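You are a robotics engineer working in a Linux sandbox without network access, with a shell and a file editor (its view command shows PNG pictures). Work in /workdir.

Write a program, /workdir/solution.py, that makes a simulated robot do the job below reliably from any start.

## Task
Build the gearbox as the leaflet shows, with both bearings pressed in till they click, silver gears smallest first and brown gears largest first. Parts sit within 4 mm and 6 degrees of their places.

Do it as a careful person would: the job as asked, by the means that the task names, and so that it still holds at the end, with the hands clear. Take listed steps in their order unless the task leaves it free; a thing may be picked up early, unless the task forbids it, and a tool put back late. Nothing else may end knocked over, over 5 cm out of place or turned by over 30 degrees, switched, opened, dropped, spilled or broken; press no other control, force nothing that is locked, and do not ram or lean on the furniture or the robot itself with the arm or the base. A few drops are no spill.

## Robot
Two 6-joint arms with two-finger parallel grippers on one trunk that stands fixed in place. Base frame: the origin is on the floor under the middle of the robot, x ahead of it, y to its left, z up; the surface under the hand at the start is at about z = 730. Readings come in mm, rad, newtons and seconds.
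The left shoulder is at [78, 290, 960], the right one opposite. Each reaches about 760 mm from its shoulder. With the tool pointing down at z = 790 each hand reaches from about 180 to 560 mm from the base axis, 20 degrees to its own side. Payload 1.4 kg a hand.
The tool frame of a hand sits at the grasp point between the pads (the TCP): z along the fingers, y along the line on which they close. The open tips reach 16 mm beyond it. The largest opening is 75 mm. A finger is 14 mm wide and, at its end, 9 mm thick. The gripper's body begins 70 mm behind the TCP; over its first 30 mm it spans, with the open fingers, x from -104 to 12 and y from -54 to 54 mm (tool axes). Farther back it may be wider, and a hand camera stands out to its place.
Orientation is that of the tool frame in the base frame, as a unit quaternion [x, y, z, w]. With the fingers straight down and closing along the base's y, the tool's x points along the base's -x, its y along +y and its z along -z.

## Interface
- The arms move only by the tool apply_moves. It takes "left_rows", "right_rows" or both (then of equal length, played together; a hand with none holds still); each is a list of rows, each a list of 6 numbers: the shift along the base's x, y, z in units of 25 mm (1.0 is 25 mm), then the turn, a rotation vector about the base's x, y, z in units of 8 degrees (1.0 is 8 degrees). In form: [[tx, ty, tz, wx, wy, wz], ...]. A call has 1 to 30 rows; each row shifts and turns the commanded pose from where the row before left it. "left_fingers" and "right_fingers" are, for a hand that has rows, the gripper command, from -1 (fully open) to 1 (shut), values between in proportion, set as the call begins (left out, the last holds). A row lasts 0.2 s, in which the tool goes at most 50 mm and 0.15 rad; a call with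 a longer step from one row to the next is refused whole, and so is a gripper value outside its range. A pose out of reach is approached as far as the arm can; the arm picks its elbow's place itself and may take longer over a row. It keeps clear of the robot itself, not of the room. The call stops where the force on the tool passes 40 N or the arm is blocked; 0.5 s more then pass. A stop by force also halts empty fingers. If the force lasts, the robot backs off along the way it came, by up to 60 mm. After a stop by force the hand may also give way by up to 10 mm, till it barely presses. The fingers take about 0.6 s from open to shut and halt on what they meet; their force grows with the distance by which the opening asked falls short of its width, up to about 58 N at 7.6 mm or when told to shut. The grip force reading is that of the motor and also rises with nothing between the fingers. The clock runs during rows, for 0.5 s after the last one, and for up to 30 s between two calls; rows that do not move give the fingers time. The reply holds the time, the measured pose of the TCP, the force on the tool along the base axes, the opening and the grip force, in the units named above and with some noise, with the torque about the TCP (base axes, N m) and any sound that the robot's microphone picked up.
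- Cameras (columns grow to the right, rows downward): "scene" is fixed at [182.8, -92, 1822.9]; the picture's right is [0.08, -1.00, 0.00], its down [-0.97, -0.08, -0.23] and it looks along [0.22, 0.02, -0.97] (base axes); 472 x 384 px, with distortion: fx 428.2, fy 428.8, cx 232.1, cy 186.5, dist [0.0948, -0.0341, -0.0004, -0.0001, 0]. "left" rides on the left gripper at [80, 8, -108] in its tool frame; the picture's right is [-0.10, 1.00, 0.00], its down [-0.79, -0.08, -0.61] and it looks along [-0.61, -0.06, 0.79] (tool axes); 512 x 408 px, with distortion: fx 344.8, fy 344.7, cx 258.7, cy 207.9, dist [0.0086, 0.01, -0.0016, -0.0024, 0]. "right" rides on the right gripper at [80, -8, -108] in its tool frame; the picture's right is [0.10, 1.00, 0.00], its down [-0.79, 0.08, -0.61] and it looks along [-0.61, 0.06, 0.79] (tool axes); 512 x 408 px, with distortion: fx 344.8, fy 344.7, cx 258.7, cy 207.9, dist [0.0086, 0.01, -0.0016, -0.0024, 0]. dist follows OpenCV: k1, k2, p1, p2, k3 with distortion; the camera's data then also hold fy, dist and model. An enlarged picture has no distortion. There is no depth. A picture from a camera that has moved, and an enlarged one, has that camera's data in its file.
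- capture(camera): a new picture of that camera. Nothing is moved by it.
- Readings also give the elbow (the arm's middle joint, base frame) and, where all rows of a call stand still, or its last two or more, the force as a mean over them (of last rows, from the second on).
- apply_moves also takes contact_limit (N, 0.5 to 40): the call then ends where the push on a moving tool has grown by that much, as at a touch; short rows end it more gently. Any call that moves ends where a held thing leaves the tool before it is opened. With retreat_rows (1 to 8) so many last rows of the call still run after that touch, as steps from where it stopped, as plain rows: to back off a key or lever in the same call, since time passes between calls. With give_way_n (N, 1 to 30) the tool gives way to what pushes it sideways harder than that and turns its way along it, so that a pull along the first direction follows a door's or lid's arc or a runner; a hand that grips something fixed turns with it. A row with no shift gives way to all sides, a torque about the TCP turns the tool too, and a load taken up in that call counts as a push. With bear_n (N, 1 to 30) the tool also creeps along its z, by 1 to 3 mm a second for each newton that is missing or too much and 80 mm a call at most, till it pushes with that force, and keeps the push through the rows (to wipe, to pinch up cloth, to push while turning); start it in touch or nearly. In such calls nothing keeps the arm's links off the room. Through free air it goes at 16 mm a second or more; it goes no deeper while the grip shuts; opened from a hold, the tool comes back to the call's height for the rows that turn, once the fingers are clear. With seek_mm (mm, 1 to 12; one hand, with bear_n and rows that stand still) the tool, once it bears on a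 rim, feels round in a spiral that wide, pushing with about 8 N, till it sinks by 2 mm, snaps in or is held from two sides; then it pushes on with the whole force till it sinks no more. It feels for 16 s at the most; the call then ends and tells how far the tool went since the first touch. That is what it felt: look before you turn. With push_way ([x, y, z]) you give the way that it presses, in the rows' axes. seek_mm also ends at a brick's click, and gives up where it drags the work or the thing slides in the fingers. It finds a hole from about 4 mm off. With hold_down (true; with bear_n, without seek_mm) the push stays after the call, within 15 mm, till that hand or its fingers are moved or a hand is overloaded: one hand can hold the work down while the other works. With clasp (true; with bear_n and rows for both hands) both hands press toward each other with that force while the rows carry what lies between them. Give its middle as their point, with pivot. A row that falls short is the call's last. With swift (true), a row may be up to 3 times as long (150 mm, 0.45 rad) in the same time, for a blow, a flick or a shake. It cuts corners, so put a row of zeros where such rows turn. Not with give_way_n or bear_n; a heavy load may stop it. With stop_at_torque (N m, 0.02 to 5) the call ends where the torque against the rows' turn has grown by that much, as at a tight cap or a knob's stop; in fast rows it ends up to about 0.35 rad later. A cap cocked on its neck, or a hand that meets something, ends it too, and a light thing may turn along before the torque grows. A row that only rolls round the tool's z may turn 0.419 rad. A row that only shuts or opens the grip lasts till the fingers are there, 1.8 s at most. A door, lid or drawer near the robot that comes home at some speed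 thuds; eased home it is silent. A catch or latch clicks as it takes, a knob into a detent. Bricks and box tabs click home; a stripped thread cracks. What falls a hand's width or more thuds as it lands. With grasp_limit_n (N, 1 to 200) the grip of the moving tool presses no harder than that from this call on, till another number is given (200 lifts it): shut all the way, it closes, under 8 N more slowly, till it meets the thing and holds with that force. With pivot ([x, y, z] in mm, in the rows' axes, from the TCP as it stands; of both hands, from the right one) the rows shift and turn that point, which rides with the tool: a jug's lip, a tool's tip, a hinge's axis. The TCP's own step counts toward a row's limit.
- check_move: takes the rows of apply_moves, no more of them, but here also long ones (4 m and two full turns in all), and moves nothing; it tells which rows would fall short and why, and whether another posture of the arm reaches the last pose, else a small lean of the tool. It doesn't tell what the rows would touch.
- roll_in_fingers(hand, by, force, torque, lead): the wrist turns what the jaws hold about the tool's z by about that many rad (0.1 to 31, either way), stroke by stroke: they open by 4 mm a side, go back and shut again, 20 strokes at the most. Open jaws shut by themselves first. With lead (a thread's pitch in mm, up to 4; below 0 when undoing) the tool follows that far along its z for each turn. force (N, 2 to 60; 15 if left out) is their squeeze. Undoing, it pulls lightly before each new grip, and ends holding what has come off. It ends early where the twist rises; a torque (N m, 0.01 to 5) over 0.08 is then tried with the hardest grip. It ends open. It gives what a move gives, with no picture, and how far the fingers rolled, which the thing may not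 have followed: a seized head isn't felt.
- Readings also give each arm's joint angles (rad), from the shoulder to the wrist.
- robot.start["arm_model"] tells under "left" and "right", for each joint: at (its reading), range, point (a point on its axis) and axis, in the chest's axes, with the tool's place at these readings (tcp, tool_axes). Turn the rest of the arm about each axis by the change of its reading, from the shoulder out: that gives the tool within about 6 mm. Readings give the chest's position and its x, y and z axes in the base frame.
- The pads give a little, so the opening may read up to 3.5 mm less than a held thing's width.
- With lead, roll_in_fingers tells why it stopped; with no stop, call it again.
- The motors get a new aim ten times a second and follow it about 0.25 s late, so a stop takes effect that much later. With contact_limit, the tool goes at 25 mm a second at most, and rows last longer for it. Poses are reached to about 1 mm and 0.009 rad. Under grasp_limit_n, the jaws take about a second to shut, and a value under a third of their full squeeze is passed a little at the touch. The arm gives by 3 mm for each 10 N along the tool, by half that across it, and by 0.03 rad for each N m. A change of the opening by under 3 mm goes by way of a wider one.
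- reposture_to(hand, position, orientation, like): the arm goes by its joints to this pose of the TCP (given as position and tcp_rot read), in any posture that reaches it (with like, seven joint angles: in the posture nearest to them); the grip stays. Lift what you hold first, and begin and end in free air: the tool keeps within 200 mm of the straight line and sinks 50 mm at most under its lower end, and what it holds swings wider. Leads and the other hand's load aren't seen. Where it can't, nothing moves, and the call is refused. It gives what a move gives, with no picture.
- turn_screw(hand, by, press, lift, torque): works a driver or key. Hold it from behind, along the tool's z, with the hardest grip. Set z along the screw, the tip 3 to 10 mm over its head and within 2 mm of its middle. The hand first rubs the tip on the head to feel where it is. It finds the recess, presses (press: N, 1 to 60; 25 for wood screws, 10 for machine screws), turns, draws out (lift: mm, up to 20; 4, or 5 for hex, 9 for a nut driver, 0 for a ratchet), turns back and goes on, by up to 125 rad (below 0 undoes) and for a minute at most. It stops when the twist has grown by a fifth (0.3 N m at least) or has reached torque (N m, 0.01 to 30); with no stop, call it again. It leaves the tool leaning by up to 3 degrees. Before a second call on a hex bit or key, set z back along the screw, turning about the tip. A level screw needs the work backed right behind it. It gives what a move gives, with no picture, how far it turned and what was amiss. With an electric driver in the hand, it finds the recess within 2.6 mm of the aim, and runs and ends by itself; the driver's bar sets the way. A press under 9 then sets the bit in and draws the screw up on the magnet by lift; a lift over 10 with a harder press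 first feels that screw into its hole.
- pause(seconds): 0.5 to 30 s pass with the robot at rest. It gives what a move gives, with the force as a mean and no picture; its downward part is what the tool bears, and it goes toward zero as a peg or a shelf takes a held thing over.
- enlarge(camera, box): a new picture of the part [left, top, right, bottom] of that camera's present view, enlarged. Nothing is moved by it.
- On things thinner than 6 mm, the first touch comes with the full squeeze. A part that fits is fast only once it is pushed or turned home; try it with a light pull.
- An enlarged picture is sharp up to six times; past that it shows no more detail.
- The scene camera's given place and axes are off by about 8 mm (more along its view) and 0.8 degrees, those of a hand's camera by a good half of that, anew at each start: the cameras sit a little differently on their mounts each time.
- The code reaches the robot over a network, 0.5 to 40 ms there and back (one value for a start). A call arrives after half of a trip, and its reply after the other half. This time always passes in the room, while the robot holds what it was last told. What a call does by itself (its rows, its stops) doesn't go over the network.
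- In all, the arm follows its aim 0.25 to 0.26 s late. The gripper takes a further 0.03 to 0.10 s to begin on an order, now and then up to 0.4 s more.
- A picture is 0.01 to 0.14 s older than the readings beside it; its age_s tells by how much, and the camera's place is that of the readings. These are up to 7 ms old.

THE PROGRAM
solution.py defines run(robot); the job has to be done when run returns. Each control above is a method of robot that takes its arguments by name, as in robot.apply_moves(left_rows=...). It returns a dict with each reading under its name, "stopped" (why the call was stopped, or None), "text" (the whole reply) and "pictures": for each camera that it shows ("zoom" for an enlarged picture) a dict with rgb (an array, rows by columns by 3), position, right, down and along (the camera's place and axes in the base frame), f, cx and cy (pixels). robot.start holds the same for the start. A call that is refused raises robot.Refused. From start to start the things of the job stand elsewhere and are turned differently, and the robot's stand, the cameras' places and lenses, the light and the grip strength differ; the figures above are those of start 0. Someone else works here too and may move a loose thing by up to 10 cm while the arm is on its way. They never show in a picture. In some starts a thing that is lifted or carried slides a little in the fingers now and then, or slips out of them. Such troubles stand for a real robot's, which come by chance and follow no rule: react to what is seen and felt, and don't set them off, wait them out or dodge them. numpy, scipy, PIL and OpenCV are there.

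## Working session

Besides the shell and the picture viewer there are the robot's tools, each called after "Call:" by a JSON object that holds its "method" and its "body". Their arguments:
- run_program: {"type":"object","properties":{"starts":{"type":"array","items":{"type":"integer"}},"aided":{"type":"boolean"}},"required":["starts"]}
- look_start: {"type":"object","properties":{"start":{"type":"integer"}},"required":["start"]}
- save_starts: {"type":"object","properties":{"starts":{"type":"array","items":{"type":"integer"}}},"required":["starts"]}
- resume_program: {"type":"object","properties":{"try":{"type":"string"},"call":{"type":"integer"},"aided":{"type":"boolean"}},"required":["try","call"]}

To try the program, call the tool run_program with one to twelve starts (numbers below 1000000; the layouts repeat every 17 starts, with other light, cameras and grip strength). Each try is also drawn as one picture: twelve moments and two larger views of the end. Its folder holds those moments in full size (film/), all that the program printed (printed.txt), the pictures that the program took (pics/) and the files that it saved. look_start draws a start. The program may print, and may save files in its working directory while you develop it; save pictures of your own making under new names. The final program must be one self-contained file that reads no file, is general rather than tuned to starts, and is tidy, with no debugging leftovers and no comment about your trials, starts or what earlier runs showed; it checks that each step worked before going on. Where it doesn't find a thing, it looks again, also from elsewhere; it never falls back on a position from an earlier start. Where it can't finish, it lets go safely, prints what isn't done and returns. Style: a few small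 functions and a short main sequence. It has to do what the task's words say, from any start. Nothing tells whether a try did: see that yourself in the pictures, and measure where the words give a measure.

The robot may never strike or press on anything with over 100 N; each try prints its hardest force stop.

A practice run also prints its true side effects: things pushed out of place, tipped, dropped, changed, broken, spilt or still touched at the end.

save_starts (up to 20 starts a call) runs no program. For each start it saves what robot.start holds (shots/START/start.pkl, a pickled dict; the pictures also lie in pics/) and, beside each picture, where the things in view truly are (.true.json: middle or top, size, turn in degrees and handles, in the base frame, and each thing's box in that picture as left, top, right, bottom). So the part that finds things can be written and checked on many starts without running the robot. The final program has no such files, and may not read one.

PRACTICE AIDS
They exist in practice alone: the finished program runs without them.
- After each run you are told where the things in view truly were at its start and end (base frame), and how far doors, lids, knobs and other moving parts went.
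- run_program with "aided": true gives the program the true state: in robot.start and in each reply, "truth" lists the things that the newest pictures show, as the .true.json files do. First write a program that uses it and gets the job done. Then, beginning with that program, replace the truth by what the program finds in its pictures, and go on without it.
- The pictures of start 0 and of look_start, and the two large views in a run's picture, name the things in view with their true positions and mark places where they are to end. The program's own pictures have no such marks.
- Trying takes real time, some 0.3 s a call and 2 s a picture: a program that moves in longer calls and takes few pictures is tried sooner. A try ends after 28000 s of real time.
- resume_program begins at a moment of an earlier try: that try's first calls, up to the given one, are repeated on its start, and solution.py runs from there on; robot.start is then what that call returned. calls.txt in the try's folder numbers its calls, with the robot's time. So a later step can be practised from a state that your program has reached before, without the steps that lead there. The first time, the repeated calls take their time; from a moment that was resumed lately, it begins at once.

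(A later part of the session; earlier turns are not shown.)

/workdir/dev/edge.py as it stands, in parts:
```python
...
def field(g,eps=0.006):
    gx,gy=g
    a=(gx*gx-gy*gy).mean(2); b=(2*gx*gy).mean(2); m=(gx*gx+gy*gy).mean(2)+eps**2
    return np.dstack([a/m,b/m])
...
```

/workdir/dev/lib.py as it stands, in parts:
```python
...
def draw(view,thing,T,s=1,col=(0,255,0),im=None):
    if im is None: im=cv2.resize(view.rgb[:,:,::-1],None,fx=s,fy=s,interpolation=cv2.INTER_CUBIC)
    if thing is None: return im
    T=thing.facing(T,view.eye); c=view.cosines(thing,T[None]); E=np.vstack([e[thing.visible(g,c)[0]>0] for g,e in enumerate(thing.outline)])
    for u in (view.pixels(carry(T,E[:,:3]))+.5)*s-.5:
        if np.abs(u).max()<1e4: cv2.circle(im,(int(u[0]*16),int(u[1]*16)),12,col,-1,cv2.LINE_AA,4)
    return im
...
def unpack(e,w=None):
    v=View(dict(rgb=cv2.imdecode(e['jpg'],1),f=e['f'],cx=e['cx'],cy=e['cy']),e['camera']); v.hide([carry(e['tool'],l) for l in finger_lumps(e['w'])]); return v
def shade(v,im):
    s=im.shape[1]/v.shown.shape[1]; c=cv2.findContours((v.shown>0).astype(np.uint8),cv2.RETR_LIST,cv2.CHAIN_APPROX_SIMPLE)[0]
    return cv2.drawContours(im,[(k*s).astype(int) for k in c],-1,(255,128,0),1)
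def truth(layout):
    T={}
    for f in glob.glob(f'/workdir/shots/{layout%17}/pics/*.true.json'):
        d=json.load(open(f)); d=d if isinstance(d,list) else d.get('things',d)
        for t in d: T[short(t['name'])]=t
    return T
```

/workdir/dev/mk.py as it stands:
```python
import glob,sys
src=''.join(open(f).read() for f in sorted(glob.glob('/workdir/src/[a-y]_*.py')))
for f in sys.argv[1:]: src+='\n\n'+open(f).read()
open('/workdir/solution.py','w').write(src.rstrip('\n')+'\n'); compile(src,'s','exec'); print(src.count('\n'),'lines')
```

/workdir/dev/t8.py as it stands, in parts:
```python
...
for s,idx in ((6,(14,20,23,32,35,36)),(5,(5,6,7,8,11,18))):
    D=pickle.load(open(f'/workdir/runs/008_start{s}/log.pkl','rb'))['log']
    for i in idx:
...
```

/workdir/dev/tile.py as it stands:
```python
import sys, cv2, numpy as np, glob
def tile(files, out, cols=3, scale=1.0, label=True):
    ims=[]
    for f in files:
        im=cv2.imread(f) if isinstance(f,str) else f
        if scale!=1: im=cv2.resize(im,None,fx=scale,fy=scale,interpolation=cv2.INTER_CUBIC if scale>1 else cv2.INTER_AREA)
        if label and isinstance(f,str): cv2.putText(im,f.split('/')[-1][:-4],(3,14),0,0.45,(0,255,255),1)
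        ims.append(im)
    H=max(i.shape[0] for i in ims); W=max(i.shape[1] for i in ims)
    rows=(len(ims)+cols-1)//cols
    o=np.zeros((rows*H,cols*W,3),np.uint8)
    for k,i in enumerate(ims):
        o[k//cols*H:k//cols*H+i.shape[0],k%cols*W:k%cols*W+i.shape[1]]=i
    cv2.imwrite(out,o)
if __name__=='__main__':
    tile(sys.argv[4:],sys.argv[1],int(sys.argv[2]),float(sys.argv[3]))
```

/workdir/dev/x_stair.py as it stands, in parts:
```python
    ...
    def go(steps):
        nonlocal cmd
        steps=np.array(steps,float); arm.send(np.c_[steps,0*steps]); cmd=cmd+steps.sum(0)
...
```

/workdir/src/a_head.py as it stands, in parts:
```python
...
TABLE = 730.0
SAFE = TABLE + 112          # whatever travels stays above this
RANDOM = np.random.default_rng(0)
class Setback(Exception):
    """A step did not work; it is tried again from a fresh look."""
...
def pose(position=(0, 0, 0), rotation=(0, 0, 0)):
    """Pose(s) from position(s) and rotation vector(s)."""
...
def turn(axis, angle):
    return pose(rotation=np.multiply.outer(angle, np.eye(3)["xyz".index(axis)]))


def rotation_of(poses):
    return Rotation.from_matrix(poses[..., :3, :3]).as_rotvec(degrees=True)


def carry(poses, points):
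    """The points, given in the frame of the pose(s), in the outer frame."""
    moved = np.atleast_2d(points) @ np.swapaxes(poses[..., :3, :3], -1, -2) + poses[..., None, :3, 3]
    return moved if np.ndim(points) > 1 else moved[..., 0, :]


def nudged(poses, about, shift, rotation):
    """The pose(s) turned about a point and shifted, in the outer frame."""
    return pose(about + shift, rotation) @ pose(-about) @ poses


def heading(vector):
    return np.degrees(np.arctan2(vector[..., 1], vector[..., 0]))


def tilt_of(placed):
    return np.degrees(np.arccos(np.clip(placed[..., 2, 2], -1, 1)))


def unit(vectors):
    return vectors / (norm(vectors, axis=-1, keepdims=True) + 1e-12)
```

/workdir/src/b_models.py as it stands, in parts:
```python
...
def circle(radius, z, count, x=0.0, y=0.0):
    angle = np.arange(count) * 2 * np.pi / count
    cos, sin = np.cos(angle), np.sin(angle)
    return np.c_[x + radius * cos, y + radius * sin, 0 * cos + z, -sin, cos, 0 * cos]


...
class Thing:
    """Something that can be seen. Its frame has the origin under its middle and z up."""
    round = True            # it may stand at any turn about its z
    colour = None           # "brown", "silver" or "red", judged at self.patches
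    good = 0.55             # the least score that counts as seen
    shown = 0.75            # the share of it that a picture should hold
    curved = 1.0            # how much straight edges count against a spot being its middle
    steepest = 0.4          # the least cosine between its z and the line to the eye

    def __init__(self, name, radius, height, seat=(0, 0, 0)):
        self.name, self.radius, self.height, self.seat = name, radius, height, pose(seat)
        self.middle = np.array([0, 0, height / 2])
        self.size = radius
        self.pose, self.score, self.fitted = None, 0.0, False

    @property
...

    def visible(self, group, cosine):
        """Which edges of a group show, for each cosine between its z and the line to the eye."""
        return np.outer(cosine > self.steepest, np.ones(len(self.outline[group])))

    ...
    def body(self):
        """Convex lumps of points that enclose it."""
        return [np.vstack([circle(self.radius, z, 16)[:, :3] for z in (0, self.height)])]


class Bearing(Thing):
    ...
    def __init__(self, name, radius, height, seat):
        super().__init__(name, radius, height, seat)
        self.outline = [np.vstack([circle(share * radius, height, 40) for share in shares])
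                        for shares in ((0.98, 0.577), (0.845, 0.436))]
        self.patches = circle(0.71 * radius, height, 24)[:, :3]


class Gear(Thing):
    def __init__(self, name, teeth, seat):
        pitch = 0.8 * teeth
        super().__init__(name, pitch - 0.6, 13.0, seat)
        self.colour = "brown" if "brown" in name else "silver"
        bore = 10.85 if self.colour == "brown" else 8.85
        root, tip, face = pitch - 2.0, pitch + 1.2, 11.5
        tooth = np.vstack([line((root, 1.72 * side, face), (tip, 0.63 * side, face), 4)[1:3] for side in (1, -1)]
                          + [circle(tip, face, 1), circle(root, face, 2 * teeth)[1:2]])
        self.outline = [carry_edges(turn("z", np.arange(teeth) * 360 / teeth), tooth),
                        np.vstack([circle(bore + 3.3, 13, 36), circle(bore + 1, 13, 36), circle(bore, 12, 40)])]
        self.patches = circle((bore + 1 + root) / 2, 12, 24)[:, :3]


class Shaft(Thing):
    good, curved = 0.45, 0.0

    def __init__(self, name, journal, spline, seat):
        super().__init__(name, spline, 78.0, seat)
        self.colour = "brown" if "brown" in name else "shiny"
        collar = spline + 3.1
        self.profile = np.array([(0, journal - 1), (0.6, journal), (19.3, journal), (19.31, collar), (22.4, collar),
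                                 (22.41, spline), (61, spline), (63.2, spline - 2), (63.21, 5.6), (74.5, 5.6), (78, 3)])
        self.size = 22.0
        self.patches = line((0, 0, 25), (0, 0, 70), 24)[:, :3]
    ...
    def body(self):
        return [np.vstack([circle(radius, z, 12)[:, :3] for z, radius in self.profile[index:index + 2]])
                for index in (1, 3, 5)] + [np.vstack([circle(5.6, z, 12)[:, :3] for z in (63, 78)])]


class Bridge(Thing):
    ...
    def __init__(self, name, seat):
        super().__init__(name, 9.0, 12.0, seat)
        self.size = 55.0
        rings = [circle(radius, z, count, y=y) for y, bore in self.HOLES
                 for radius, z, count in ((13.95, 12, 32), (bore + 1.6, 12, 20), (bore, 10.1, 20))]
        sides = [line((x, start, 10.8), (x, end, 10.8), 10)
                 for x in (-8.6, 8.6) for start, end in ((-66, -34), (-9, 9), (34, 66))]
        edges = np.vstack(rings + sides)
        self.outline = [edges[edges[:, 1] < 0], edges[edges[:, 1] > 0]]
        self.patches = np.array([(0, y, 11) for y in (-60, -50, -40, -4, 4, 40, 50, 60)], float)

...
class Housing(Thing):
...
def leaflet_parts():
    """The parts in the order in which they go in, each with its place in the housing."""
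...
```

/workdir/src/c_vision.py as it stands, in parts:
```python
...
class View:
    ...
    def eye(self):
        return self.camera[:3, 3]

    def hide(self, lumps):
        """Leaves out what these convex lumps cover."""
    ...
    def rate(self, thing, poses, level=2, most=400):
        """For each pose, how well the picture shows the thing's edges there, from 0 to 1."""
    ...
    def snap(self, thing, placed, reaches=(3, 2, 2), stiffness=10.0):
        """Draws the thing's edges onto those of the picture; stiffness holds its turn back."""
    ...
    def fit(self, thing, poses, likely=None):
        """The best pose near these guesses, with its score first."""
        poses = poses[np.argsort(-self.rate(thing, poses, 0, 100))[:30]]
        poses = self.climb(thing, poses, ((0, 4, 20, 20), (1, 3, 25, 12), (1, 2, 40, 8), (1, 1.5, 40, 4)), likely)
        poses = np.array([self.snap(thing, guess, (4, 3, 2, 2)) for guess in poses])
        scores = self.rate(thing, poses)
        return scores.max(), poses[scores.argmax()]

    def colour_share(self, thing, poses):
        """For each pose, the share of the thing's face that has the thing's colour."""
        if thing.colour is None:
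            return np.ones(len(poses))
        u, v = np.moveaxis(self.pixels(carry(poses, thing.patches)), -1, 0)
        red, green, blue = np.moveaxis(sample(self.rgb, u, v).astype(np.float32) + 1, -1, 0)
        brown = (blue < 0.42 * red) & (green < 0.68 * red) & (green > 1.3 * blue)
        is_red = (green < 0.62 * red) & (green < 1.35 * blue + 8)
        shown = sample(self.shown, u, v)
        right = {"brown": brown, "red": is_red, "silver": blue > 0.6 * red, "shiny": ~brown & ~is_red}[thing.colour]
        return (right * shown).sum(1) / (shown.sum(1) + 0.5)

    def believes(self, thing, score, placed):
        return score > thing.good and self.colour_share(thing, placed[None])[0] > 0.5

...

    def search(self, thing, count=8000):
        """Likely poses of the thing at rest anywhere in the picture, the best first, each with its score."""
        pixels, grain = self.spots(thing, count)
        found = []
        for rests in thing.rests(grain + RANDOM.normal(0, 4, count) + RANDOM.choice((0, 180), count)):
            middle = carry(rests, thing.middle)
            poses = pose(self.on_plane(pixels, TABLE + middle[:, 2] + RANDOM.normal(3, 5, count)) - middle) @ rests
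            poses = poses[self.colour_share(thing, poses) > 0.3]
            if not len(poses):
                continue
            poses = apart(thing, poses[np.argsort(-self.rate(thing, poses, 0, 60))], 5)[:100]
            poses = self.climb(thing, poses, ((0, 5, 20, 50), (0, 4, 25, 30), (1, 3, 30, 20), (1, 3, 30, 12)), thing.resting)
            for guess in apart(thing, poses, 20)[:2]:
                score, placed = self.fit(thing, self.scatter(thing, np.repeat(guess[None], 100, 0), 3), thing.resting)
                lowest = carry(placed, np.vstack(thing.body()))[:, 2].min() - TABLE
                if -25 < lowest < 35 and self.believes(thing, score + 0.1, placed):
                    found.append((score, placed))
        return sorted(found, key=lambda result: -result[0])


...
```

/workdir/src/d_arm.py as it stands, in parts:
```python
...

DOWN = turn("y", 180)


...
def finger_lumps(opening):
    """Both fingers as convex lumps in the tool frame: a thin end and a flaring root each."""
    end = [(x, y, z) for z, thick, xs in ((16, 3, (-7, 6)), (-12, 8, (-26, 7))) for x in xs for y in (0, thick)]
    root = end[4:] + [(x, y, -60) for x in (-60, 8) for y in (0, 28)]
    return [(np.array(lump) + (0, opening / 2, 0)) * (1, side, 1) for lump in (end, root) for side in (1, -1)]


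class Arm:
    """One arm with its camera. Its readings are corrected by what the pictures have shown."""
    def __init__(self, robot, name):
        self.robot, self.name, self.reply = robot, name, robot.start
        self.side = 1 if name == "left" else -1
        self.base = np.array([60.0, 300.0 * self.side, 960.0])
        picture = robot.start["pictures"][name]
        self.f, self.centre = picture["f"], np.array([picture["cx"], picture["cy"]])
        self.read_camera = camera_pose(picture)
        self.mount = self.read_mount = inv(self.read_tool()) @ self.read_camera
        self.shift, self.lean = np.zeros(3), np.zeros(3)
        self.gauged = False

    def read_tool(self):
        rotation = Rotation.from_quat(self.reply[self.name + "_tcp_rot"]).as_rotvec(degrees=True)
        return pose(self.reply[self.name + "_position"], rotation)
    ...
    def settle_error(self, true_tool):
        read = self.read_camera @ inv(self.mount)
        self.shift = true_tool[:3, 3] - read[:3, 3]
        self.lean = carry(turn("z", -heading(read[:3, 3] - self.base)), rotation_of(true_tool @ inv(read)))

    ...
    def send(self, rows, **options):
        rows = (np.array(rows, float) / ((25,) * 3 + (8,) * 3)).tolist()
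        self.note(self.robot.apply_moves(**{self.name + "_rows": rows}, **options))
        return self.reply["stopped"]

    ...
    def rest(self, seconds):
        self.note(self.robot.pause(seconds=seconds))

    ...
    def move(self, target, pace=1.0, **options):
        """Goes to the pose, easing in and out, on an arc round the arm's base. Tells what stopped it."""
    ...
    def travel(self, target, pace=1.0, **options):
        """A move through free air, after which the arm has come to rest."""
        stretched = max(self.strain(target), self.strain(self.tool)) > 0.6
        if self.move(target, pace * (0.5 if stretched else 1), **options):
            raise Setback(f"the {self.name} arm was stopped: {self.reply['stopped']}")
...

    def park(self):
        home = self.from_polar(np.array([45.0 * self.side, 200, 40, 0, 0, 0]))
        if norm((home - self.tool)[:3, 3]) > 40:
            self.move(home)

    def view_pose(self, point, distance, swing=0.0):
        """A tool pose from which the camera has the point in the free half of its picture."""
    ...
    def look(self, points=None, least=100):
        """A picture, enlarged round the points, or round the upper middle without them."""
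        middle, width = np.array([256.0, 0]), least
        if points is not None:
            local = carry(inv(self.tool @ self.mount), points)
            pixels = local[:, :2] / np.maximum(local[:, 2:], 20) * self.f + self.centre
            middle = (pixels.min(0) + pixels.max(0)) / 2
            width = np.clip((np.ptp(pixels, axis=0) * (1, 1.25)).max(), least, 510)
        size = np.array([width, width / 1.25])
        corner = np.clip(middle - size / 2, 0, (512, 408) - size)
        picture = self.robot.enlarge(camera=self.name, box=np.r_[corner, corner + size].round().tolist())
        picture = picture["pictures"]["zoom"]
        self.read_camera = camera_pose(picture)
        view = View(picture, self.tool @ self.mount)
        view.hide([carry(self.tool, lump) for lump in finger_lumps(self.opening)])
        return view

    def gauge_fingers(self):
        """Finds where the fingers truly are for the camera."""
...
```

```bash
cd /workdir/src && cat > e_bench.py <<'E'
# ---------------------------------------------------------------- what is on the table

GRID = np.array([[1.0, 0, 0], [0, 1, 700], [0, 0, 1]])      # from the table's x and y to a map's pixels
GRID_SIZE = (1100, 1400)


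def map_values(image, points):
    u, v = np.moveaxis(points[..., :2] + GRID[:2, 2] + 0.5, -1, 0).astype(int)
    return image[v.clip(0, GRID_SIZE[1] - 1), u.clip(0, GRID_SIZE[0] - 1)]


class Bench:
    """The arms, and what they have seen of the housing, the parts and the table."""

    def __init__(self, robot):
        self.arms = [Arm(robot, "left"), Arm(robot, "right")]
        self.housing, self.parts = Housing(), leaflet_parts()
        self.clutter = np.ones(GRID_SIZE[::-1], np.float32)

    def use(self, arm):
        for other in self.arms:
            if other is not arm:
                other.park()
        return arm

    def nearest_arm(self, point):
        return self.use(min(self.arms, key=lambda arm: norm(point - arm.base)))

    def seat(self, part):
        return self.housing.pose @ part.seat

    def in_reach(self, points):
        """Whether the points lie where the parts are laid out round the housing."""
        x, y, _ = np.moveaxis(points - self.housing.pose[:3, 3], -1, 0)
        return (-170 < x) & (x < 325) & (abs(y) < 430)

    def look(self, arm, thing=None, margin=0.0, width=100):
        """A picture round the thing, in which the built-in parts and a held part don't count."""
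        points = None if thing is None else np.vstack(thing.lumps())
        if margin:
            points = np.vstack([points + margin * step for step in np.vstack([np.eye(3), -np.eye(3)])])
        view = arm.look(points, width)
        if thing is None or thing is self.housing:
            view.hide(arm.lumps() + [lump for part in self.parts if part.fitted for lump in part.lumps()])
        return view

    def gauge(self, arm, seen):
        """Corrects the arm's readings by the pose in which its camera has seen the housing."""
        self.housing.pose = pose(self.housing.pose[:3, 3], (0, 0, heading(seen[:3, 0])))
        arm.settle_error(self.housing.pose @ inv(seen) @ arm.tool)

    def sight_housing(self, arm, slack):
        view = self.look(arm, self.housing, slack)
        score, seen = view.follow(self.housing, self.housing.pose, slack)
        if score > self.housing.good:
            self.gauge(arm, seen)
        return score > self.housing.good

    def find_housing(self, arm):
        self.use(arm)
        for x, y in ((400, 0), (340, 100), (460, -100), (460, 100), (340, -100), (400, 0)):
            known = self.housing.pose is not None
            arm.travel(arm.view_pose(self.housing.place if known else np.array([x, y, TABLE]), 420, y / 10))
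            if not arm.gauged:
                arm.gauge_fingers()
            found = arm.look(None, 510).search(self.housing)
            if found:
                if not known:
                    self.housing.pose = pose(np.r_[found[0][1][:2, 3], TABLE])
                self.gauge(arm, found[0][1])
                arm.travel(arm.view_pose(self.housing.place, 320))
                if self.sight_housing(arm, 12) and arm.gauged:
                    return
        raise Setback(f"the {arm.name} hand's camera did not find the housing and its own fingers")

    def track(self, arm, part, slack):
        """Looks closely at the part where it should be, and tells whether it is there."""
        view = self.look(arm, part, slack + 6)
        score, seen = view.follow(part, part.pose, slack)
        if view.believes(part, score, seen):
            part.pose, part.score = seen, score
        return view.believes(part, score, seen)

    def scan(self, arm, view, parts):
        """Searches the picture for these parts, and checks each new find from close up."""
        finds = [(score, part, seen) for part in parts for score, seen in view.search(part, self.in_reach)]
        for score, part, seen in sorted(finds, key=lambda find: -find[0]):
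            middle, before = carry(seen, part.middle), part.pose
            rivals = [other for other in self.parts if other is not part and other.pose is not None
                      and norm(other.place - middle) < 0.8 * (other.radius + part.radius)]
            if part not in parts or any(rival.score > score for rival in rivals):
                continue
            part.pose = seen
            if (before is not None and norm(carry(before, part.middle) - middle) < 30 and score > part.good
                    or self.track(arm, part, 3)):
                part.score, parts = max(score, part.score), [other for other in parts if other is not part]
                for rival in rivals:
                    rival.pose = rival.pose if rival.fitted else None
            else:
                part.pose = before

    def note_clutter(self, view):
        """Enters the picture's edges in the map of the table."""
        to_picture = (view.lens @ inv(view.camera) @ pose((0, 0, TABLE + 6)))[:, [0, 1, 3]] @ inv(GRID)
        layers = np.dstack([cv2.GaussianBlur(view.field[..., 2], (0, 0), 2), view.shown])
        layers = cv2.warpPerspective(layers, to_picture, GRID_SIZE, flags=cv2.INTER_LINEAR | cv2.WARP_INVERSE_MAP)
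        self.clutter = np.where(layers[..., 1] > 0.9, layers[..., 0], self.clutter)

    def survey(self, wanted, near=None):
        """Looks over the table, cell by cell and then from other sides, till the wanted parts are found."""
        for shift, swing in ((0, 0), (-60, 25), (45, -25)):
            cells = [self.housing.pose[:3, 3] + (x + shift, y * side + shift * side / 2, 0) for side in (1, -1)
                     for x, y in ((-60, 90), (-60, 270), (90, 270), (240, 270), (240, 90), (90, 90))]
            for cell in cells if near is None else sorted(cells, key=lambda cell: norm(cell - near)):
                missing = [part for part in wanted if part.pose is None]
                if not missing and (near is not None or swing):
                    return
                arm = self.nearest_arm(cell)
                arm.travel(arm.view_pose(cell, 340, swing * arm.side))
                view = self.look(arm, width=300)
                self.note_clutter(view)
                self.scan(arm, view, [part for part in self.parts if part.pose is None])
E
cat > f_plan.py <<'E'
# ---------------------------------------------------------------- planning
# A cost of a few points is a liking; from HOPELESS on, the thing can't be done.

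HOPELESS = 100.0
REGRIP = 14.0               # the cost of setting a part down and taking it anew
MARGINS = ((0, HOPELESS), (2, 15), (4, 6), (8, 2), (16, 1), (28, 0.5))


def fill(corners, step):
    """Points throughout a lump of eight corners."""
    points = np.reshape(corners, (2, 2, 2, 3)).astype(float)
    for axis in range(3):
        first, last = np.moveaxis(points, axis, 0)
        points = np.moveaxis(np.linspace(first, last, int(norm(last - first, axis=-1).max() / step) + 2), 0, axis)
    return points.reshape(-1, 3)


def hand_points(opening):
    """Points throughout the fingers, the gripper's body and its camera, in the tool frame."""
    boxes = (((-108, 16), (-58, 58), (-66, -130)), ((62, 98), (-28, 28), (-90, -126)))
    lumps = finger_lumps(opening) + [[(x, y, z) for x in xs for y in ys for z in zs] for xs, ys, zs in boxes]
    return np.vstack([fill(lump, step) for lump, step in zip(lumps, (6, 6, 12, 12, 16, 16))])


def raised(tools, height):
    return pose(np.multiply.outer(height, (0, 0, 1))) @ tools


def aloft(arm, tools, points):
    """The poses, drawn back till the points are at a safe height and the arm is at ease."""
    lowest = carry(tools, points)[..., 2].min(-1)
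    way = unit((0, 0, 0.5) - tools[..., :3, 2])
    tools = pose(way * (np.maximum(SAFE - lowest, 0) / way[..., 2])[..., None]) @ tools
    for _ in range(8):
        inward = unit((arm.base - tools[..., :3, 3]) * (1, 1, 0))
        easier = arm.strain(pose(8 * inward) @ tools) < np.where(arm.strain(tools) > 0.6, arm.strain(tools) - 0.1, 0)
        tools = pose(8 * inward * easier[..., None]) @ tools
    return tools


class Relief:
    """Height maps of all that the hand must not touch, grown by each of the margins."""

    def __init__(self, bench, but):
        things = [bench.housing] + [part for part in bench.parts if part is not but and part.pose is not None]
        lumps = sorted((lump for thing in things for lump in thing.lumps()), key=lambda lump: lump[:, 2].max())
        x, y = np.meshgrid(*(np.arange(size, dtype=np.float32) - GRID[axis, 2] - bench.housing.pose[axis, 3]
                             for axis, size in enumerate(GRID_SIZE)))
        self.maps, self.clutter = [], bench.clutter
        for margin, _ in MARGINS:
            self.maps.append(TABLE + 2.5 * np.maximum(np.maximum(x - 315, abs(y) - 410) + margin, 0))
            for lump in lumps:
                hull = cv2.convexHull(np.round(lump[:, :2] + GRID[:2, 2]).astype(np.int32))
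                cv2.fillConvexPoly(self.maps[-1], hull, lump[:, 2].max())
                cv2.polylines(self.maps[-1], [hull], True, lump[:, 2].max(), 2 * margin + 1)

    def cost(self, points):
        """For each set of points, how close it comes to things, and how cluttered the table is under it."""
        close = sum(price * (points[..., 2] < map_values(heights, points)).any(-1)
                    for heights, (_, price) in zip(self.maps, MARGINS))
        return close + 8 * (map_values(self.clutter, points) * (points[..., 2] < TABLE + 12)).max(-1)


def effort(arm, relief, tools, opening, rise):
    """The cost of coming down on each pose from so much above it."""
    strain = np.maximum(arm.strain(tools), arm.strain(raised(tools, rise)))
    cost = 30 * np.maximum(strain - 0.3, 0) ** 2 + 1.5 * strain + HOPELESS * (strain > 1)
    able, points = cost < HOPELESS, hand_points(opening)
    if able.any():
        near = raised(tools[able], rise)
        high = aloft(arm, near, points[::5])
        between = carry(0.6 * near + 0.4 * high, points[::2])
        cost[able] += (relief.cost(carry(tools[able], points)) + 0.3 * relief.cost(between)
                       + HOPELESS * (arm.strain(high) > 1))
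    return cost


def seat_effort(bench, arm, relief, part, holds):
    """For each hold, the least cost of taking the part to its seat, and the pose it then has there."""
    seats = bench.seat(part) @ turn("z", np.arange(0, 360, 10 if part.round else 180))
    tools = raised(seats[:, None] @ holds, 6)
    cost = effort(arm, relief, tools.reshape(-1, 4, 4), part.width + 8, part.entry).reshape(len(seats), -1)
    return cost.min(0), seats[cost.argmin(0)]


def plan_pick(bench, part, arms, failed):
    """The cost, the arm and the hold (the tool's pose in the part's frame) of the best way to take the part."""
    relief, plans = Relief(bench, part), []
    slants, holds = part.holds()
    tools = part.pose @ holds
    for arm in arms:
        pick = effort(arm, relief, tools.reshape(-1, 4, 4), part.width + 14, part.rise(part.pose))
        cost = pick.reshape(holds.shape[:2]) + (slants / 30) ** 2
        onward = seat_effort(bench, arm, relief, part, holds[0])[0] + part.slant_cost(slants)
        cost += np.minimum(onward, REGRIP + part.detour_cost())
        for tool in failed:
            cost += 10 * np.exp(-(norm(rotation_of(tools.reshape(-1, 4, 4) @ inv(tool)), axis=1) / 25) ** 2
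                                - (norm(part.place - tool[:3, 3]) / 60) ** 2).reshape(cost.shape)
        plans.append((cost.min(), arm, holds.reshape(-1, 4, 4)[cost.argmin()]))
    return min(plans, key=lambda plan: plan[0])
E
cat > g_skills.py <<'E'
# ---------------------------------------------------------------- handling a part

def gap(tool, goal, points):
    """How far the tool is from the goal, at these points of its frame; height counts less."""
    shift = (carry(goal, points) - carry(tool, points)) * (1, 1, 0.4)
    return norm(shift, axis=1).max() + 0.25 * norm(rotation_of(goal @ inv(tool)))


def steer(arm, aim, points, tolerance, tries=5):
    """Looks and moves in turn till the tool is at the pose that aim gives. Tells how far off it ends."""
    for left in range(tries, -1, -1):
        goal = aim()
        off = gap(arm.tool, goal, points)
        if off < tolerance * (1 + 0.15 * (tries - left)) or not left:
            return off
        arm.nudge(goal, 1.0 if off > 5 else 0.7)


def rise_clear(arm):
    """Goes straight up, then back to a safe height."""
    points = np.vstack([hand_points(arm.opening)] + arm.held_lumps(np.eye(4)))
    lowest = carry(arm.tool, points)[:, 2].min()
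    if lowest < SAFE - 8:
        arm.move(raised(arm.tool, min(arm.depth, SAFE - lowest)), 0.3)
        arm.travel(aloft(arm, arm.tool, points), 0.6)
    arm.depth = 30


def come_over(bench, arm, goal, rise, opening):
    """Travels to the safe height over the goal."""
    bench.use(arm)
    points = np.vstack([hand_points(opening)] + arm.held_lumps(np.eye(4)))
    arm.travel(aloft(arm, raised(goal, rise), points), 0.6 if arm.held else 1.0)


def look_over(bench, arm, part):
    """Brings the map up to date round the part, which may have been moved."""
    gauged = norm(part.place - bench.housing.place) < 190 and bench.sight_housing(arm, 15)
    if not bench.track(arm, part, 18):
        place, part.pose = part.place, None
        bench.survey([part], place)
        raise Setback(f"the {part.name} was not where it had been")
    if not gauged:
        lift = TABLE - np.vstack(part.lumps())[:, 2].min()
        arm.shift[2] += lift
        part.pose = raised(part.pose, lift)
    view = bench.look(arm, part, 90)
    bench.scan(arm, view, [other for other in bench.parts if other is not part and not other.fitted])
    view.hide(arm.lumps() + part.lumps())
    bench.note_clutter(view)


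def reach_for(bench, arm, part, hold, opening, rise):
    """Steers the fingers to the given height over their hold on the part."""
    like = part.pose

    def aim(height):
        if not bench.track(arm, part, 5):
            raise Setback(f"lost sight of the {part.name}")
        return raised(part.turned_like(like) @ hold, height)

    arm.open(opening)
    arm.nudge(raised(part.pose @ hold, rise))
    arm.depth = rise
    if steer(arm, lambda: aim(rise), TIPS, 1.8) > 5:
        raise Setback(f"the hand did not get over the {part.name}")
    return aim


def pick(bench, part, failed):
    """Takes the part and lifts it. Gives the arm that holds it."""
    cost, arm, hold = plan_pick(bench, part, bench.arms, failed)
    come_over(bench, arm, part.pose @ hold, part.rise(part.pose), part.width + 14)
    look_over(bench, arm, part)
    cost, arm, hold = plan_pick(bench, part, [arm], failed)
    failed.append(part.pose @ hold)
    if cost > HOPELESS:
        raise Setback(f"there is no way to take the {part.name}")
    rise = part.rise(part.pose)
    come_over(bench, arm, part.pose @ hold, rise, part.width + 14)
    if not bench.track(arm, part, 8):
        raise Setback(f"lost sight of the {part.name}")
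    aim = reach_for(bench, arm, part, inv(part.pose) @ failed[-1] if 0 else inv(part.pose) @ part.turned_like(failed[-1] @ inv(hold)) @ hold, part.width + 14, rise)
    arm.nudge(raised(arm.tool, -rise))
    for _ in range(3):
        miss = (aim(0) - arm.tool)[:3, 3]
        if abs(miss[2]) < part.leeway and norm(miss[:2]) < 3:
            break
        arm.nudge(pose(miss) @ arm.tool, 0.7)
    else:
        raise Setback(f"the fingers did not get down round the {part.name}")
    arm.shut(part)
    rise_clear(arm)
    check_hold(arm, 6)
    return arm


def check_hold(arm, slack):
    """Finds how the part sits in the fingers."""
    part = arm.held
    part.pose = arm.tool @ arm.grip
    if arm.opening > 0.4 * part.width:
        view = arm.look(np.vstack(part.lumps()), 200)
        view.hide([])
        for share in (1, 3):
            score, seen = view.follow(part, arm.tool @ arm.grip, slack * share)
            if view.believes(part, score + 0.1, seen):
                arm.grip, part.pose = inv(arm.tool) @ seen, seen
                return
        raise Setback(f"can't tell how the {part.name} sits in the fingers")
    arm.held = None
    raise Setback(f"the {part.name} is not in the fingers")


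def place(bench, arm, part, seat):
    """Takes the held part to its seat, lowers it till it rests there and lets go."""
    spin = inv(bench.housing.pose) @ seat
    points = carry(arm.grip, part.guides)

    def aim(height, slack=4):
        if not bench.sight_housing(arm, slack):
            raise Setback("lost sight of the housing")
        return raised(bench.housing.pose @ spin @ inv(arm.grip), height)

    come_over(bench, arm, seat @ inv(arm.grip), part.entry, arm.opening)
    like = arm.grip
    check_hold(arm, 2)
    spin = spin @ inv(part.turned_like(arm.tool @ like)) @ part.pose
    arm.nudge(aim(part.entry + 8, 15))
    arm.depth = part.entry + 8
    for _ in range(3):
        steer(arm, lambda: aim(part.entry), points, 1.0, 6)
        arm.nudge(raised(arm.tool, -part.entry - 4), limit=15)
        height = (arm.tool - aim(0))[2, 3]
        if height < part.proud + 2:
            arm.open(part.width + 8)
            part.pose = arm.tool @ arm.grip
            return rise_clear(arm)
        arm.nudge(raised(arm.tool, part.entry + 4 - height))
    raise Setback(f"the {part.name} did not go in")


def misfit(bench, arm, part):
    """Looks how the part lies: its shift from its seat, and its tilt."""
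    if not (bench.sight_housing(arm, 8) and bench.track(arm, part, 8)):
        raise Setback(f"the {part.name} is not to be seen at its seat")
    return part.place - carry(bench.seat(part), part.middle), tilt_of(part.pose)


def press(bench, part):
    """Pushes a bearing home with both fingertips. Tells whether it clicked."""
    relief, opening = Relief(bench, part), 1.3 * part.radius
    slants, holds = part.holds(part.height)
    holds = holds.reshape(-1, 4, 4)
    costs = [effort(arm, relief, bench.seat(part) @ holds, opening, 10) + np.resize(slants / 10, len(holds)) ** 2
             for arm in bench.arms]
    which, best = np.unravel_index(np.argmin(costs), np.shape(costs))
    arm, hold = bench.arms[which], holds[best]
    come_over(bench, arm, bench.seat(part) @ hold, 10, opening)
    misfit(bench, arm, part)
    reach_for(bench, arm, part, inv(part.pose) @ part.turned_like(bench.seat(part)) @ hold, opening, 8)
    arm.nudge(raised(arm.tool, -20), limit=10)
    arm.send(np.zeros((15, 6)), bear_n=30, push_way=[0, 0, -1])
    rise_clear(arm)
    return misfit(bench, arm, part)


def install(bench, part):
    failed = []
    for _ in range(3):
        try:
            arm = pick(bench, part, failed)
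            cost, seats = seat_effort(bench, arm, Relief(bench, part), part, inv(arm.grip)[None])
            if cost[0] > HOPELESS:
                return False
            place(bench, arm, part, seats[0])
            shift, tilt = misfit(bench, arm, part)
            if isinstance(part, Bearing):
                shift, tilt = press(bench, part)
            part.fitted = True
            return True
        except Setback as setback:
            print(setback)
            for arm in bench.arms:
                rise_clear(arm)
                if arm.held:
                    return False


def run(robot):
    bench = Bench(robot)
    for arm in bench.arms:
        bench.find_housing(arm)
    bench.survey(bench.parts)
    for part in bench.parts:
        if not install(bench, part):
            return
E
python3 - <<'E'
s=open('b_models.py').read()
s=s.replace('''        self.size = radius
        self.pose, self.score, self.fitted = None, 0.0, False
''','''        self.size, self.width = radius, 2 * radius
        self.guides = np.zeros((1, 3))
        self.pose, self.score, self.fitted = None, 0.0, False
''')
s=s.replace('''    def visible(self, group, cosine):
        """Which''','''    def lumps(self):
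        return [carry(self.pose, lump) for lump in self.body()]

    def turned_like(self, other):
        """Its pose, turned about its own z to match the other pose as far as its shape allows."""
        angle = heading((inv(self.pose) @ other)[:3, 0])
        return self.pose @ turn("z", angle if self.round else 180 * round(angle / 180))

    def holds(self, height=None):
        """The slants, and for each turn and slant the tool's pose with the fingertips at that height."""
        slants = np.array(self.slants, float)
        tips = np.c_[np.clip(slants / 5, -4, 3), 0 * slants, 0 * slants + 16]
        turns = turn("z", np.arange(0, 360, 10) if self.round else np.array([90, 270]))
        height = self.grip_height if height is None else height
        return slants, pose((0, 0, height)) @ turns[:, None] @ turn("y", -slants) @ DOWN @ pose(-tips)

    def rise(self, placed):
        """How far the fingertips must rise from their hold to be clear of it."""
        top = carry(placed, np.vstack(self.body()))[:, 2].max()
        return top - carry(placed, (0, 0, self.grip_height))[2] + 8

    def slant_cost(self, slants):
        return (slants / 16) ** 2

    def detour_cost(self):
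        return 0.0

    def visible(self, group, cosine):
        """Which''',1)
s=s.replace('''    steepest = 0.4 ''','''    slants = range(-25, 56, 5)      # angles between its z and the fingers at which it may be held
    grip_height, leeway = 4.5, 2.5  # where the fingertips come to lie on it, and how exactly
    proud = 0.0             # how far above its seat it rests when it is only set down
    steepest = 0.4 ''',1)
s=s.replace('''        self.patches = circle(0.71 * radius, height, 24)[:, :3]
''','''        self.patches = circle(0.71 * radius, height, 24)[:, :3]
        self.grip_height, self.leeway = 0.48 * height, 0.17 * height
        self.proud = 30 - seat[2] - 2.5
        self.entry = 30 - seat[2] + 5
''')
s=s.replace('''        self.patches = circle((bore + 1 + root) / 2, 12, 24)[:, :3]
''','''        self.patches = circle((bore + 1 + root) / 2, 12, 24)[:, :3]
        self.entry = 97 - seat[2]
''')
s=s.replace('''    good, curved = 0.45, 0.0
''','''    good, curved = 0.42, 0.0
    slants, grip_height, leeway, entry = range(-15, 126, 5), 42.0, 5.0, 24.0
''')
s=s.replace('''    HOLES =''','''    grip_height, entry = 4.0, 19.0
    HOLES =''').replace('''        self.size = 55.0
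''','''        self.size, self.guides = 55.0, np.array([(0, -60, 0), (0, 60, 0)])
''')
open('b_models.py','w').write(s)

s=open('a_head.py').read()
s=s.replace('''def rotation_of''','''DOWN = turn("y", 180)       # the tool with its fingers straight down


def rotation_of''',1)
open('a_head.py','w').write(s)

s=open('c_vision.py').read()
s=s.replace('''    def colour_share''','''    def follow(self, thing, placed, slack):
        """The score and pose of the thing, which should be within about slack mm of the given pose."""
        count = int(min(300 + 20 * slack ** 2, 5000))
        spread = RANDOM.normal(size=(count, 6)) * RANDOM.random((count, 1)) ** 0.5
        poses = nudged(placed, carry(placed, thing.middle), 0.7 * slack * spread[:, :3],
                       min(slack * 15 / thing.size, 4) * spread[:, 3:])
        guesses = [self.fit(thing, poses)[1], self.snap(thing, placed, (8, 5, 3, 2, 2))]
        scores = self.rate(thing, np.array(guesses))
        return scores.max(), guesses[scores.argmax()]

    def colour_share''',1)
s=s.replace("def search(self, thing, count=8000):","def search(self, thing, allowed=None, count=8000):")
s=s.replace('''            poses = poses[self.colour_share(thing, poses) > 0.3]
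''','''            poses = poses[(self.colour_share(thing, poses) > 0.3) & (allowed(poses[:, :3, 3]) if allowed else True)]
''')
open('c_vision.py','w').write(s)

s=open('d_arm.py').read()
s=s.replace('''DOWN = turn("y", 180)
''','''TIPS = np.array([[0.0, 0, 12]])
''')
s=s.replace('''        self.gauged = False
''','''        self.gauged = False
        self.held, self.grip = None, None       # the part in the fingers, and its pose in the tool frame
        self.depth = 30.0                       # how far the hand must go straight up to come free
''',1)
s=s.replace('''    def park(self):''','''    def nudge(self, goal, share=1.0, limit=14):
        """A slow move of that share of the way to the goal, which ends at a touch."""
        step = np.r_[(goal - self.tool)[:3, 3], rotation_of(goal @ inv(self.tool))] * share
        count = int(min(max(norm(step[:3]) / 4.5, norm(step[3:]) / 3) + 1, 30))
        stopped = self.send([step / count] * count, contact_limit=limit)
        if self.strain(self.tool) > 0.6:
            self.rest(1.5)
        return stopped

    def open(self, opening):
        self.held = None
        self.send(np.zeros((3, 6)), **{self.name + "_fingers": max(1 - opening / 37.5, -1)})

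    def shut(self, part):
        self.held, self.grip = part, inv(self.tool) @ part.pose
        self.grip[1, 3] -= carry(self.grip, (0, 0, part.grip_height))[1]
        self.send(np.zeros((5, 6)), **{self.name + "_fingers": 1})

    def held_lumps(self, tool):
        return [carry(tool @ self.grip, lump) for lump in self.held.body()] if self.held else []

    def lumps(self):
        return [carry(self.tool, lump) for lump in finger_lumps(self.opening)] + self.held_lumps(self.tool)

    def park(self):''',1)
s=s.replace("view.hide([carry(self.tool, lump) for lump in finger_lumps(self.opening)])","view.hide(self.lumps())")
open('d_arm.py','w').write(s)
E
cat > ../dev/x_log.py <<'E'
# ---- development logging (not part of the final program)
import pickle as _pk, time as _t, os as _os, builtins as _b, traceback as _tb
cv2.setNumThreads(1); np.set_printoptions(precision=1,suppress=True,linewidth=200)
_out=open('log.txt','w'); _os.makedirs('v',exist_ok=True); _S=dict(n=0,t=0,calls=0,bench=None)
def _log(*a): _b.print('%6.1f'%_S['t'],*a,file=_out,flush=True)
def print(*a): _log('PRINT',*a)
def _wrap(owner,name,before=None,after=None):
    f=owner[name] if isinstance(owner,dict) else getattr(owner,name)
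    def g(*a,**k):
        if before: before(*a,**k)
        r=f(*a,**k)
        if after: after(r,*a,**k)
        return r
    owner.__setitem__(name,g) if isinstance(owner,dict) else setattr(owner,name,g)
def _look(v,arm,*a,**k):
    _S['n']+=1; v.n=_S['n']
    _pk.dump(dict(jpg=cv2.imencode('.jpg',v.rgb,[1,95])[1],f=v.f,cx=v.lens[0,2],cy=v.lens[1,2],camera=v.camera,tool=arm.tool,w=arm.opening,h=arm.name),open('v/%d.pkl'%v.n,'wb'))
_wrap(Arm,'look',after=_look)
def _follow(r,v,th,placed,slack):
    _pk.dump((th.name,r[1],placed,r[0],slack,np.packbits(v.shown>0)),open('v/%d.fit'%v.n,'wb'))
    _log('  see#%d'%v.n,th.name,'%.2f'%r[0],'c%.1f'%v.colour_share(th,r[1][None])[0],carry(r[1],th.middle),'d',carry(r[1],th.middle)-carry(placed,th.middle),'tilt %.1f'%tilt_of(r[1]))
_wrap(View,'follow',after=_follow)
def _send(r,arm,rows,**o):
    p=arm.reply; _S['t']=p['time']; rows=np.array(rows,float); extra=[l for l in p['text'].split('\n') if any(w in l.lower() for w in('sound','click','heard','microphone','thud','seek','sank','short'))]
    _log(' ',arm.name[0],'rows',len(rows),rows.sum(0),o or '','->',arm.tool[:3,3],'F',np.array(p[arm.name+'_force']),'w',arm.opening,'s%.2f'%arm.strain(arm.tool),r or '',*extra)
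_wrap(Arm,'send',after=_send)
_G=globals()
def _plan(r,bench,part,*a,**k):
    T=part.pose@r[2]; _log(' plan',part.name,'cost %.1f'%r[0],r[1].name,'slant %.0f'%(180-tilt_of(r[2])),'pitch %.0f'%(180-tilt_of(T)),'head %.0f'%heading(-T[:3,0]),'at',part.place)
_wrap(_G,'plan_pick',after=_plan)
_wrap(_G,'steer',after=lambda r,*a,**k:_log(' steer off %.2f'%r))
_wrap(_G,'misfit',after=lambda r,b,a,p,*x:_log(' MISFIT',p.name,*r))
_wrap(_G,'check_hold',after=lambda r,arm,*a:_log(' hold',arm.held.name,carry(arm.grip,(0,0,arm.held.grip_height)),'axis',np.degrees(arm.grip[:2,2]),'w',arm.opening))
for _n in('pick','place','press','install','set_down','drag'):
    if _n in _G: _wrap(_G,_n,before=lambda *a,_n=_n,**k:_log('==',_n,*[x.name for x in a if hasattr(x,'name')],'calls',_S['calls']))
_wrap(Bench,'survey',before=lambda *a,**k:_log('== survey'),after=lambda r,b,*a,**k:_log(' map','; '.join(f"{p.name} {None if p.pose is None else np.round(p.place).astype(int)} {p.score:.2f}" for p in b.parts if not p.fitted)))
_wrap(Bench,'__init__',after=lambda r,b,*a:_S.update(bench=b))
class _Counter:
    def __init__(s,r): s._r=r
    def __getattr__(s,n):
        f=getattr(s._r,n)
        if not callable(f) or isinstance(f,type): return f
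        def g(*a,**k): _S['calls']+=1; return f(*a,**k)
        return g
_run=run
def run(robot):
    t=_t.time()
    try: _run(_Counter(robot))
    except Exception: _log(_tb.format_exc()); _b.print('CRASH')
    b=_S['bench']; _log('END real %.0f'%(_t.time()-t),'cpu %.0f'%_t.process_time(),'calls',_S['calls'],'fitted',sum(p.fitted for p in b.parts),'housing',b.housing.pose[:3,3]); cv2.imwrite('clutter.png',(b.clutter*255).astype(np.uint8))
E
cd ../dev && python3 mk.py x_log.py && python3 - <<'E'
from lib import *
for s in range(17):
    T=truth(s); print(s,'; '.join(f"{n.replace('medium','m').replace('small','s').replace('large','l').replace(' gear','G').replace('silver','Si').replace('brown','Br').replace(' ','')} {t['centre'][0]:.0f},{t['centre'][1]:.0f}"+(f" T{t['tilt']:.0f}" if t.get('tilt') else '') for n,t in T.items() if any(k in n for k in('bearing','shaft')) and 'block' not in n or t.get('tilt')))
E
```

```text
1174 lines
0 Sishaft 324,161; Brshaft 272,164; sbearing 633,134; lbearing 538,134
1 Brshaft 298,59; sbearing 470,112; lbearing 260,-23
2 Sishaft 422,342; Brshaft 319,325; sbearing 489,427; lbearing 411,141 T16
3 Sishaft 300,343; Brshaft 402,313; sbearing 255,-70; lbearing 291,56 T17
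4 Sishaft 579,237; lSiG 414,11 T13; Brshaft 338,275; sbearing 440,254; lbearing 503,365
5 Sishaft 450,55 T101; Brshaft 311,-167; sbearing 225,203; lbearing 226,32
6 Sishaft 609,208; mSiG 467,-42 T13; Brshaft 288,-148; sbearing 478,333; lbearing 454,24 T22
7 Sishaft 599,296; Brshaft 615,242; sbearing 347,-117 T33; lbearing 330,178 T14
8 Sishaft 461,260; lSiG 461,-186 T12; Brshaft 474,328; sbearing 427,199; lbearing 351,-188 T13
9 Sishaft 285,224; lSiG 404,-186 T12; Brshaft 261,135; sbearing 352,318; lbearing 456,-4 T20
10 Sishaft 588,-52; Brshaft 441,-100 T79; sBrG 416,-41 T13; sbearing 601,202; lbearing 277,120
11 Sishaft 471,53; Brshaft 397,229 T94; sbearing 548,-31; lbearing 629,209
12 Sishaft 313,171 T94; Brshaft 389,-117; sbearing 584,313; lbearing 433,313
13 Sishaft 433,76; Brshaft 675,78; sbearing 291,87; lbearing 350,209
14 Sishaft 430,-49 T86; Brshaft 577,-16; sbearing 413,-108 T18; lbearing 442,307
15 Sishaft 447,-87; Brshaft 414,315; sbearing 311,307; lbearing 615,134 T22
16 Sishaft 398,-43; Brshaft 229,81; sbearing 478,-52; lbearing 235,-28 T14
```

```bash
cd /workdir/src && python3 - <<'E'
s=open('g_skills.py').read()
a=s.index("    aim = reach_for(bench, arm, part, inv(part.pose)"); b=s.index("\n",a)
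s=s[:a]+"    aim = reach_for(bench, arm, part, like, hold, part.width + 14, rise)"+s[b:]
s=s.replace("    rise = part.rise(part.pose)\n    come_over","    like, rise = part.pose, part.rise(part.pose)\n    come_over")
s=s.replace("def reach_for(bench, arm, part, hold, opening, rise):","def reach_for(bench, arm, part, like, hold, opening, rise):").replace('''    like = part.pose

    def aim(height):''','''    def aim(height):''').replace("arm.nudge(raised(part.pose @ hold, rise))","arm.nudge(raised(part.turned_like(like) @ hold, rise))")
s=s.replace("inv(part.pose) @ part.turned_like(bench.seat(part)) @ hold, opening, 8)","bench.seat(part), hold, opening, 8)")
open('g_skills.py','w').write(s)
E
cd ../dev && python3 mk.py x_log.py && cat > lv.py <<'E'
from lib import *
import os
run=sorted(glob.glob('/workdir/runs/'+sys.argv[1]+'*'))[-1]; P={p.name:p for p in leaflet_parts()+[Housing()]}; ims=[]
args=[a for a in sys.argv[2:] if '=' not in a]; opt=dict(a.split('=') for a in sys.argv[2:] if '=' in a); S=float(opt.get('z',1))
for n in args:
    raw=n.endswith('r'); n=n.rstrip('r')
    v=unpack(pickle.load(open(f'{run}/v/{n}.pkl','rb'))); im=draw(v,None,None,S); tag=n
    if os.path.exists(f'{run}/v/{n}.fit') and not raw:
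        name,T,T0,sc,slack,sh=pickle.load(open(f'{run}/v/{n}.fit','rb')); draw(v,P[name],T,S,(0,255,0),im); tag+=f' {name} {sc:.2f}'
        v.shown=np.unpackbits(sh)[:v.shown.size].reshape(v.shown.shape); shade(v,im)
    cv2.putText(im,tag,(3,14),0,.5,(0,255,255),1); ims.append(im)
tile(ims,'/workdir/dev/t.png',int(opt.get('c',3)),float(opt.get('s',1)))
E
```

```text
1172 lines
```

Call:
{"method": "run_program", "body": {"starts": [13]}}

```text
start 13: the program ran to its end; ended at 192 s after 130 calls; force stops 0; side effects: none; picture: runs/015_start13/film.png
truly, at the start (base frame, mm): silver gear shaft middle [433.0, 76.0, 769.0], turned 151.0 degrees; small silver gear middle [315.0, 0.0, 736.0], turned -7.0 degrees; medium silver gear middle [718.0, -234.0, 736.0], turned -99.0 degrees; large silver gear middle [604.0, 148.0, 740.0], turned -20.0 degrees; brown gear shaft middle [675.0, 78.0, 769.0], turned -100.0 degrees; large brown gear middle [596.0, -10.0, 740.0], turned -52.0 degrees; medium brown gear middle [647.0, 267.0, 736.0], turned -106.0 degrees; small brown gear middle [520.0, -136.0, 736.0], turned 86.0 degrees; shaft bridge middle [389.0, -289.0, 736.0], turned 125.0 degrees; small red-sealed bearing middle [291.0, 87.0, 734.0], turned -126.0 degrees; large red-sealed bearing middle [350.0, 209.0, 744.0], turned -104.0 degrees; shaft block middle [417.0, 182.0, 742.0], turned -100.0 degrees; long gear tray middle [596.0, -55.0, 735.0], turned -90.0 degrees; black spring cap middle [490.0, 410.0, 739.0], turned -90.0 degrees
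truly, at the end (base frame, mm): silver gear shaft middle [433.0, 76.0, 769.0], turned 151.0 degrees; small silver gear middle [315.0, 0.0, 736.0], turned -7.0 degrees; medium silver gear middle [718.0, -234.0, 736.0], turned -99.0 degrees; large silver gear middle [604.0, 148.0, 740.0], turned -20.0 degrees; brown gear shaft middle [675.0, 78.0, 769.0], turned -100.0 degrees; large brown gear middle [596.0, -10.0, 740.0], turned -52.0 degrees; medium brown gear middle [647.0, 267.0, 736.0], turned -106.0 degrees; small brown gear middle [520.0, -136.0, 736.0], turned 86.0 degrees; shaft bridge middle [389.0, -289.0, 736.0], turned 125.0 degrees; small red-sealed bearing middle [291.0, 87.0, 734.0], turned -126.0 degrees; large red-sealed bearing middle [350.0, 209.0, 744.0], turned -104.0 degrees; shaft block middle [417.0, 182.0, 742.0], turned -100.0 degrees; cork clutch disc middle [418.0, -485.0, 744.0], turned -90.0 degrees; long gear tray middle [596.0, -55.0, 735.0], turned -90.0 degrees; cork clutch disc middle [418.0, -629.0, 744.0], turned -76.0 degrees; black spring cap middle [490.0, 410.0, 739.0], turned -90.0 degrees
```

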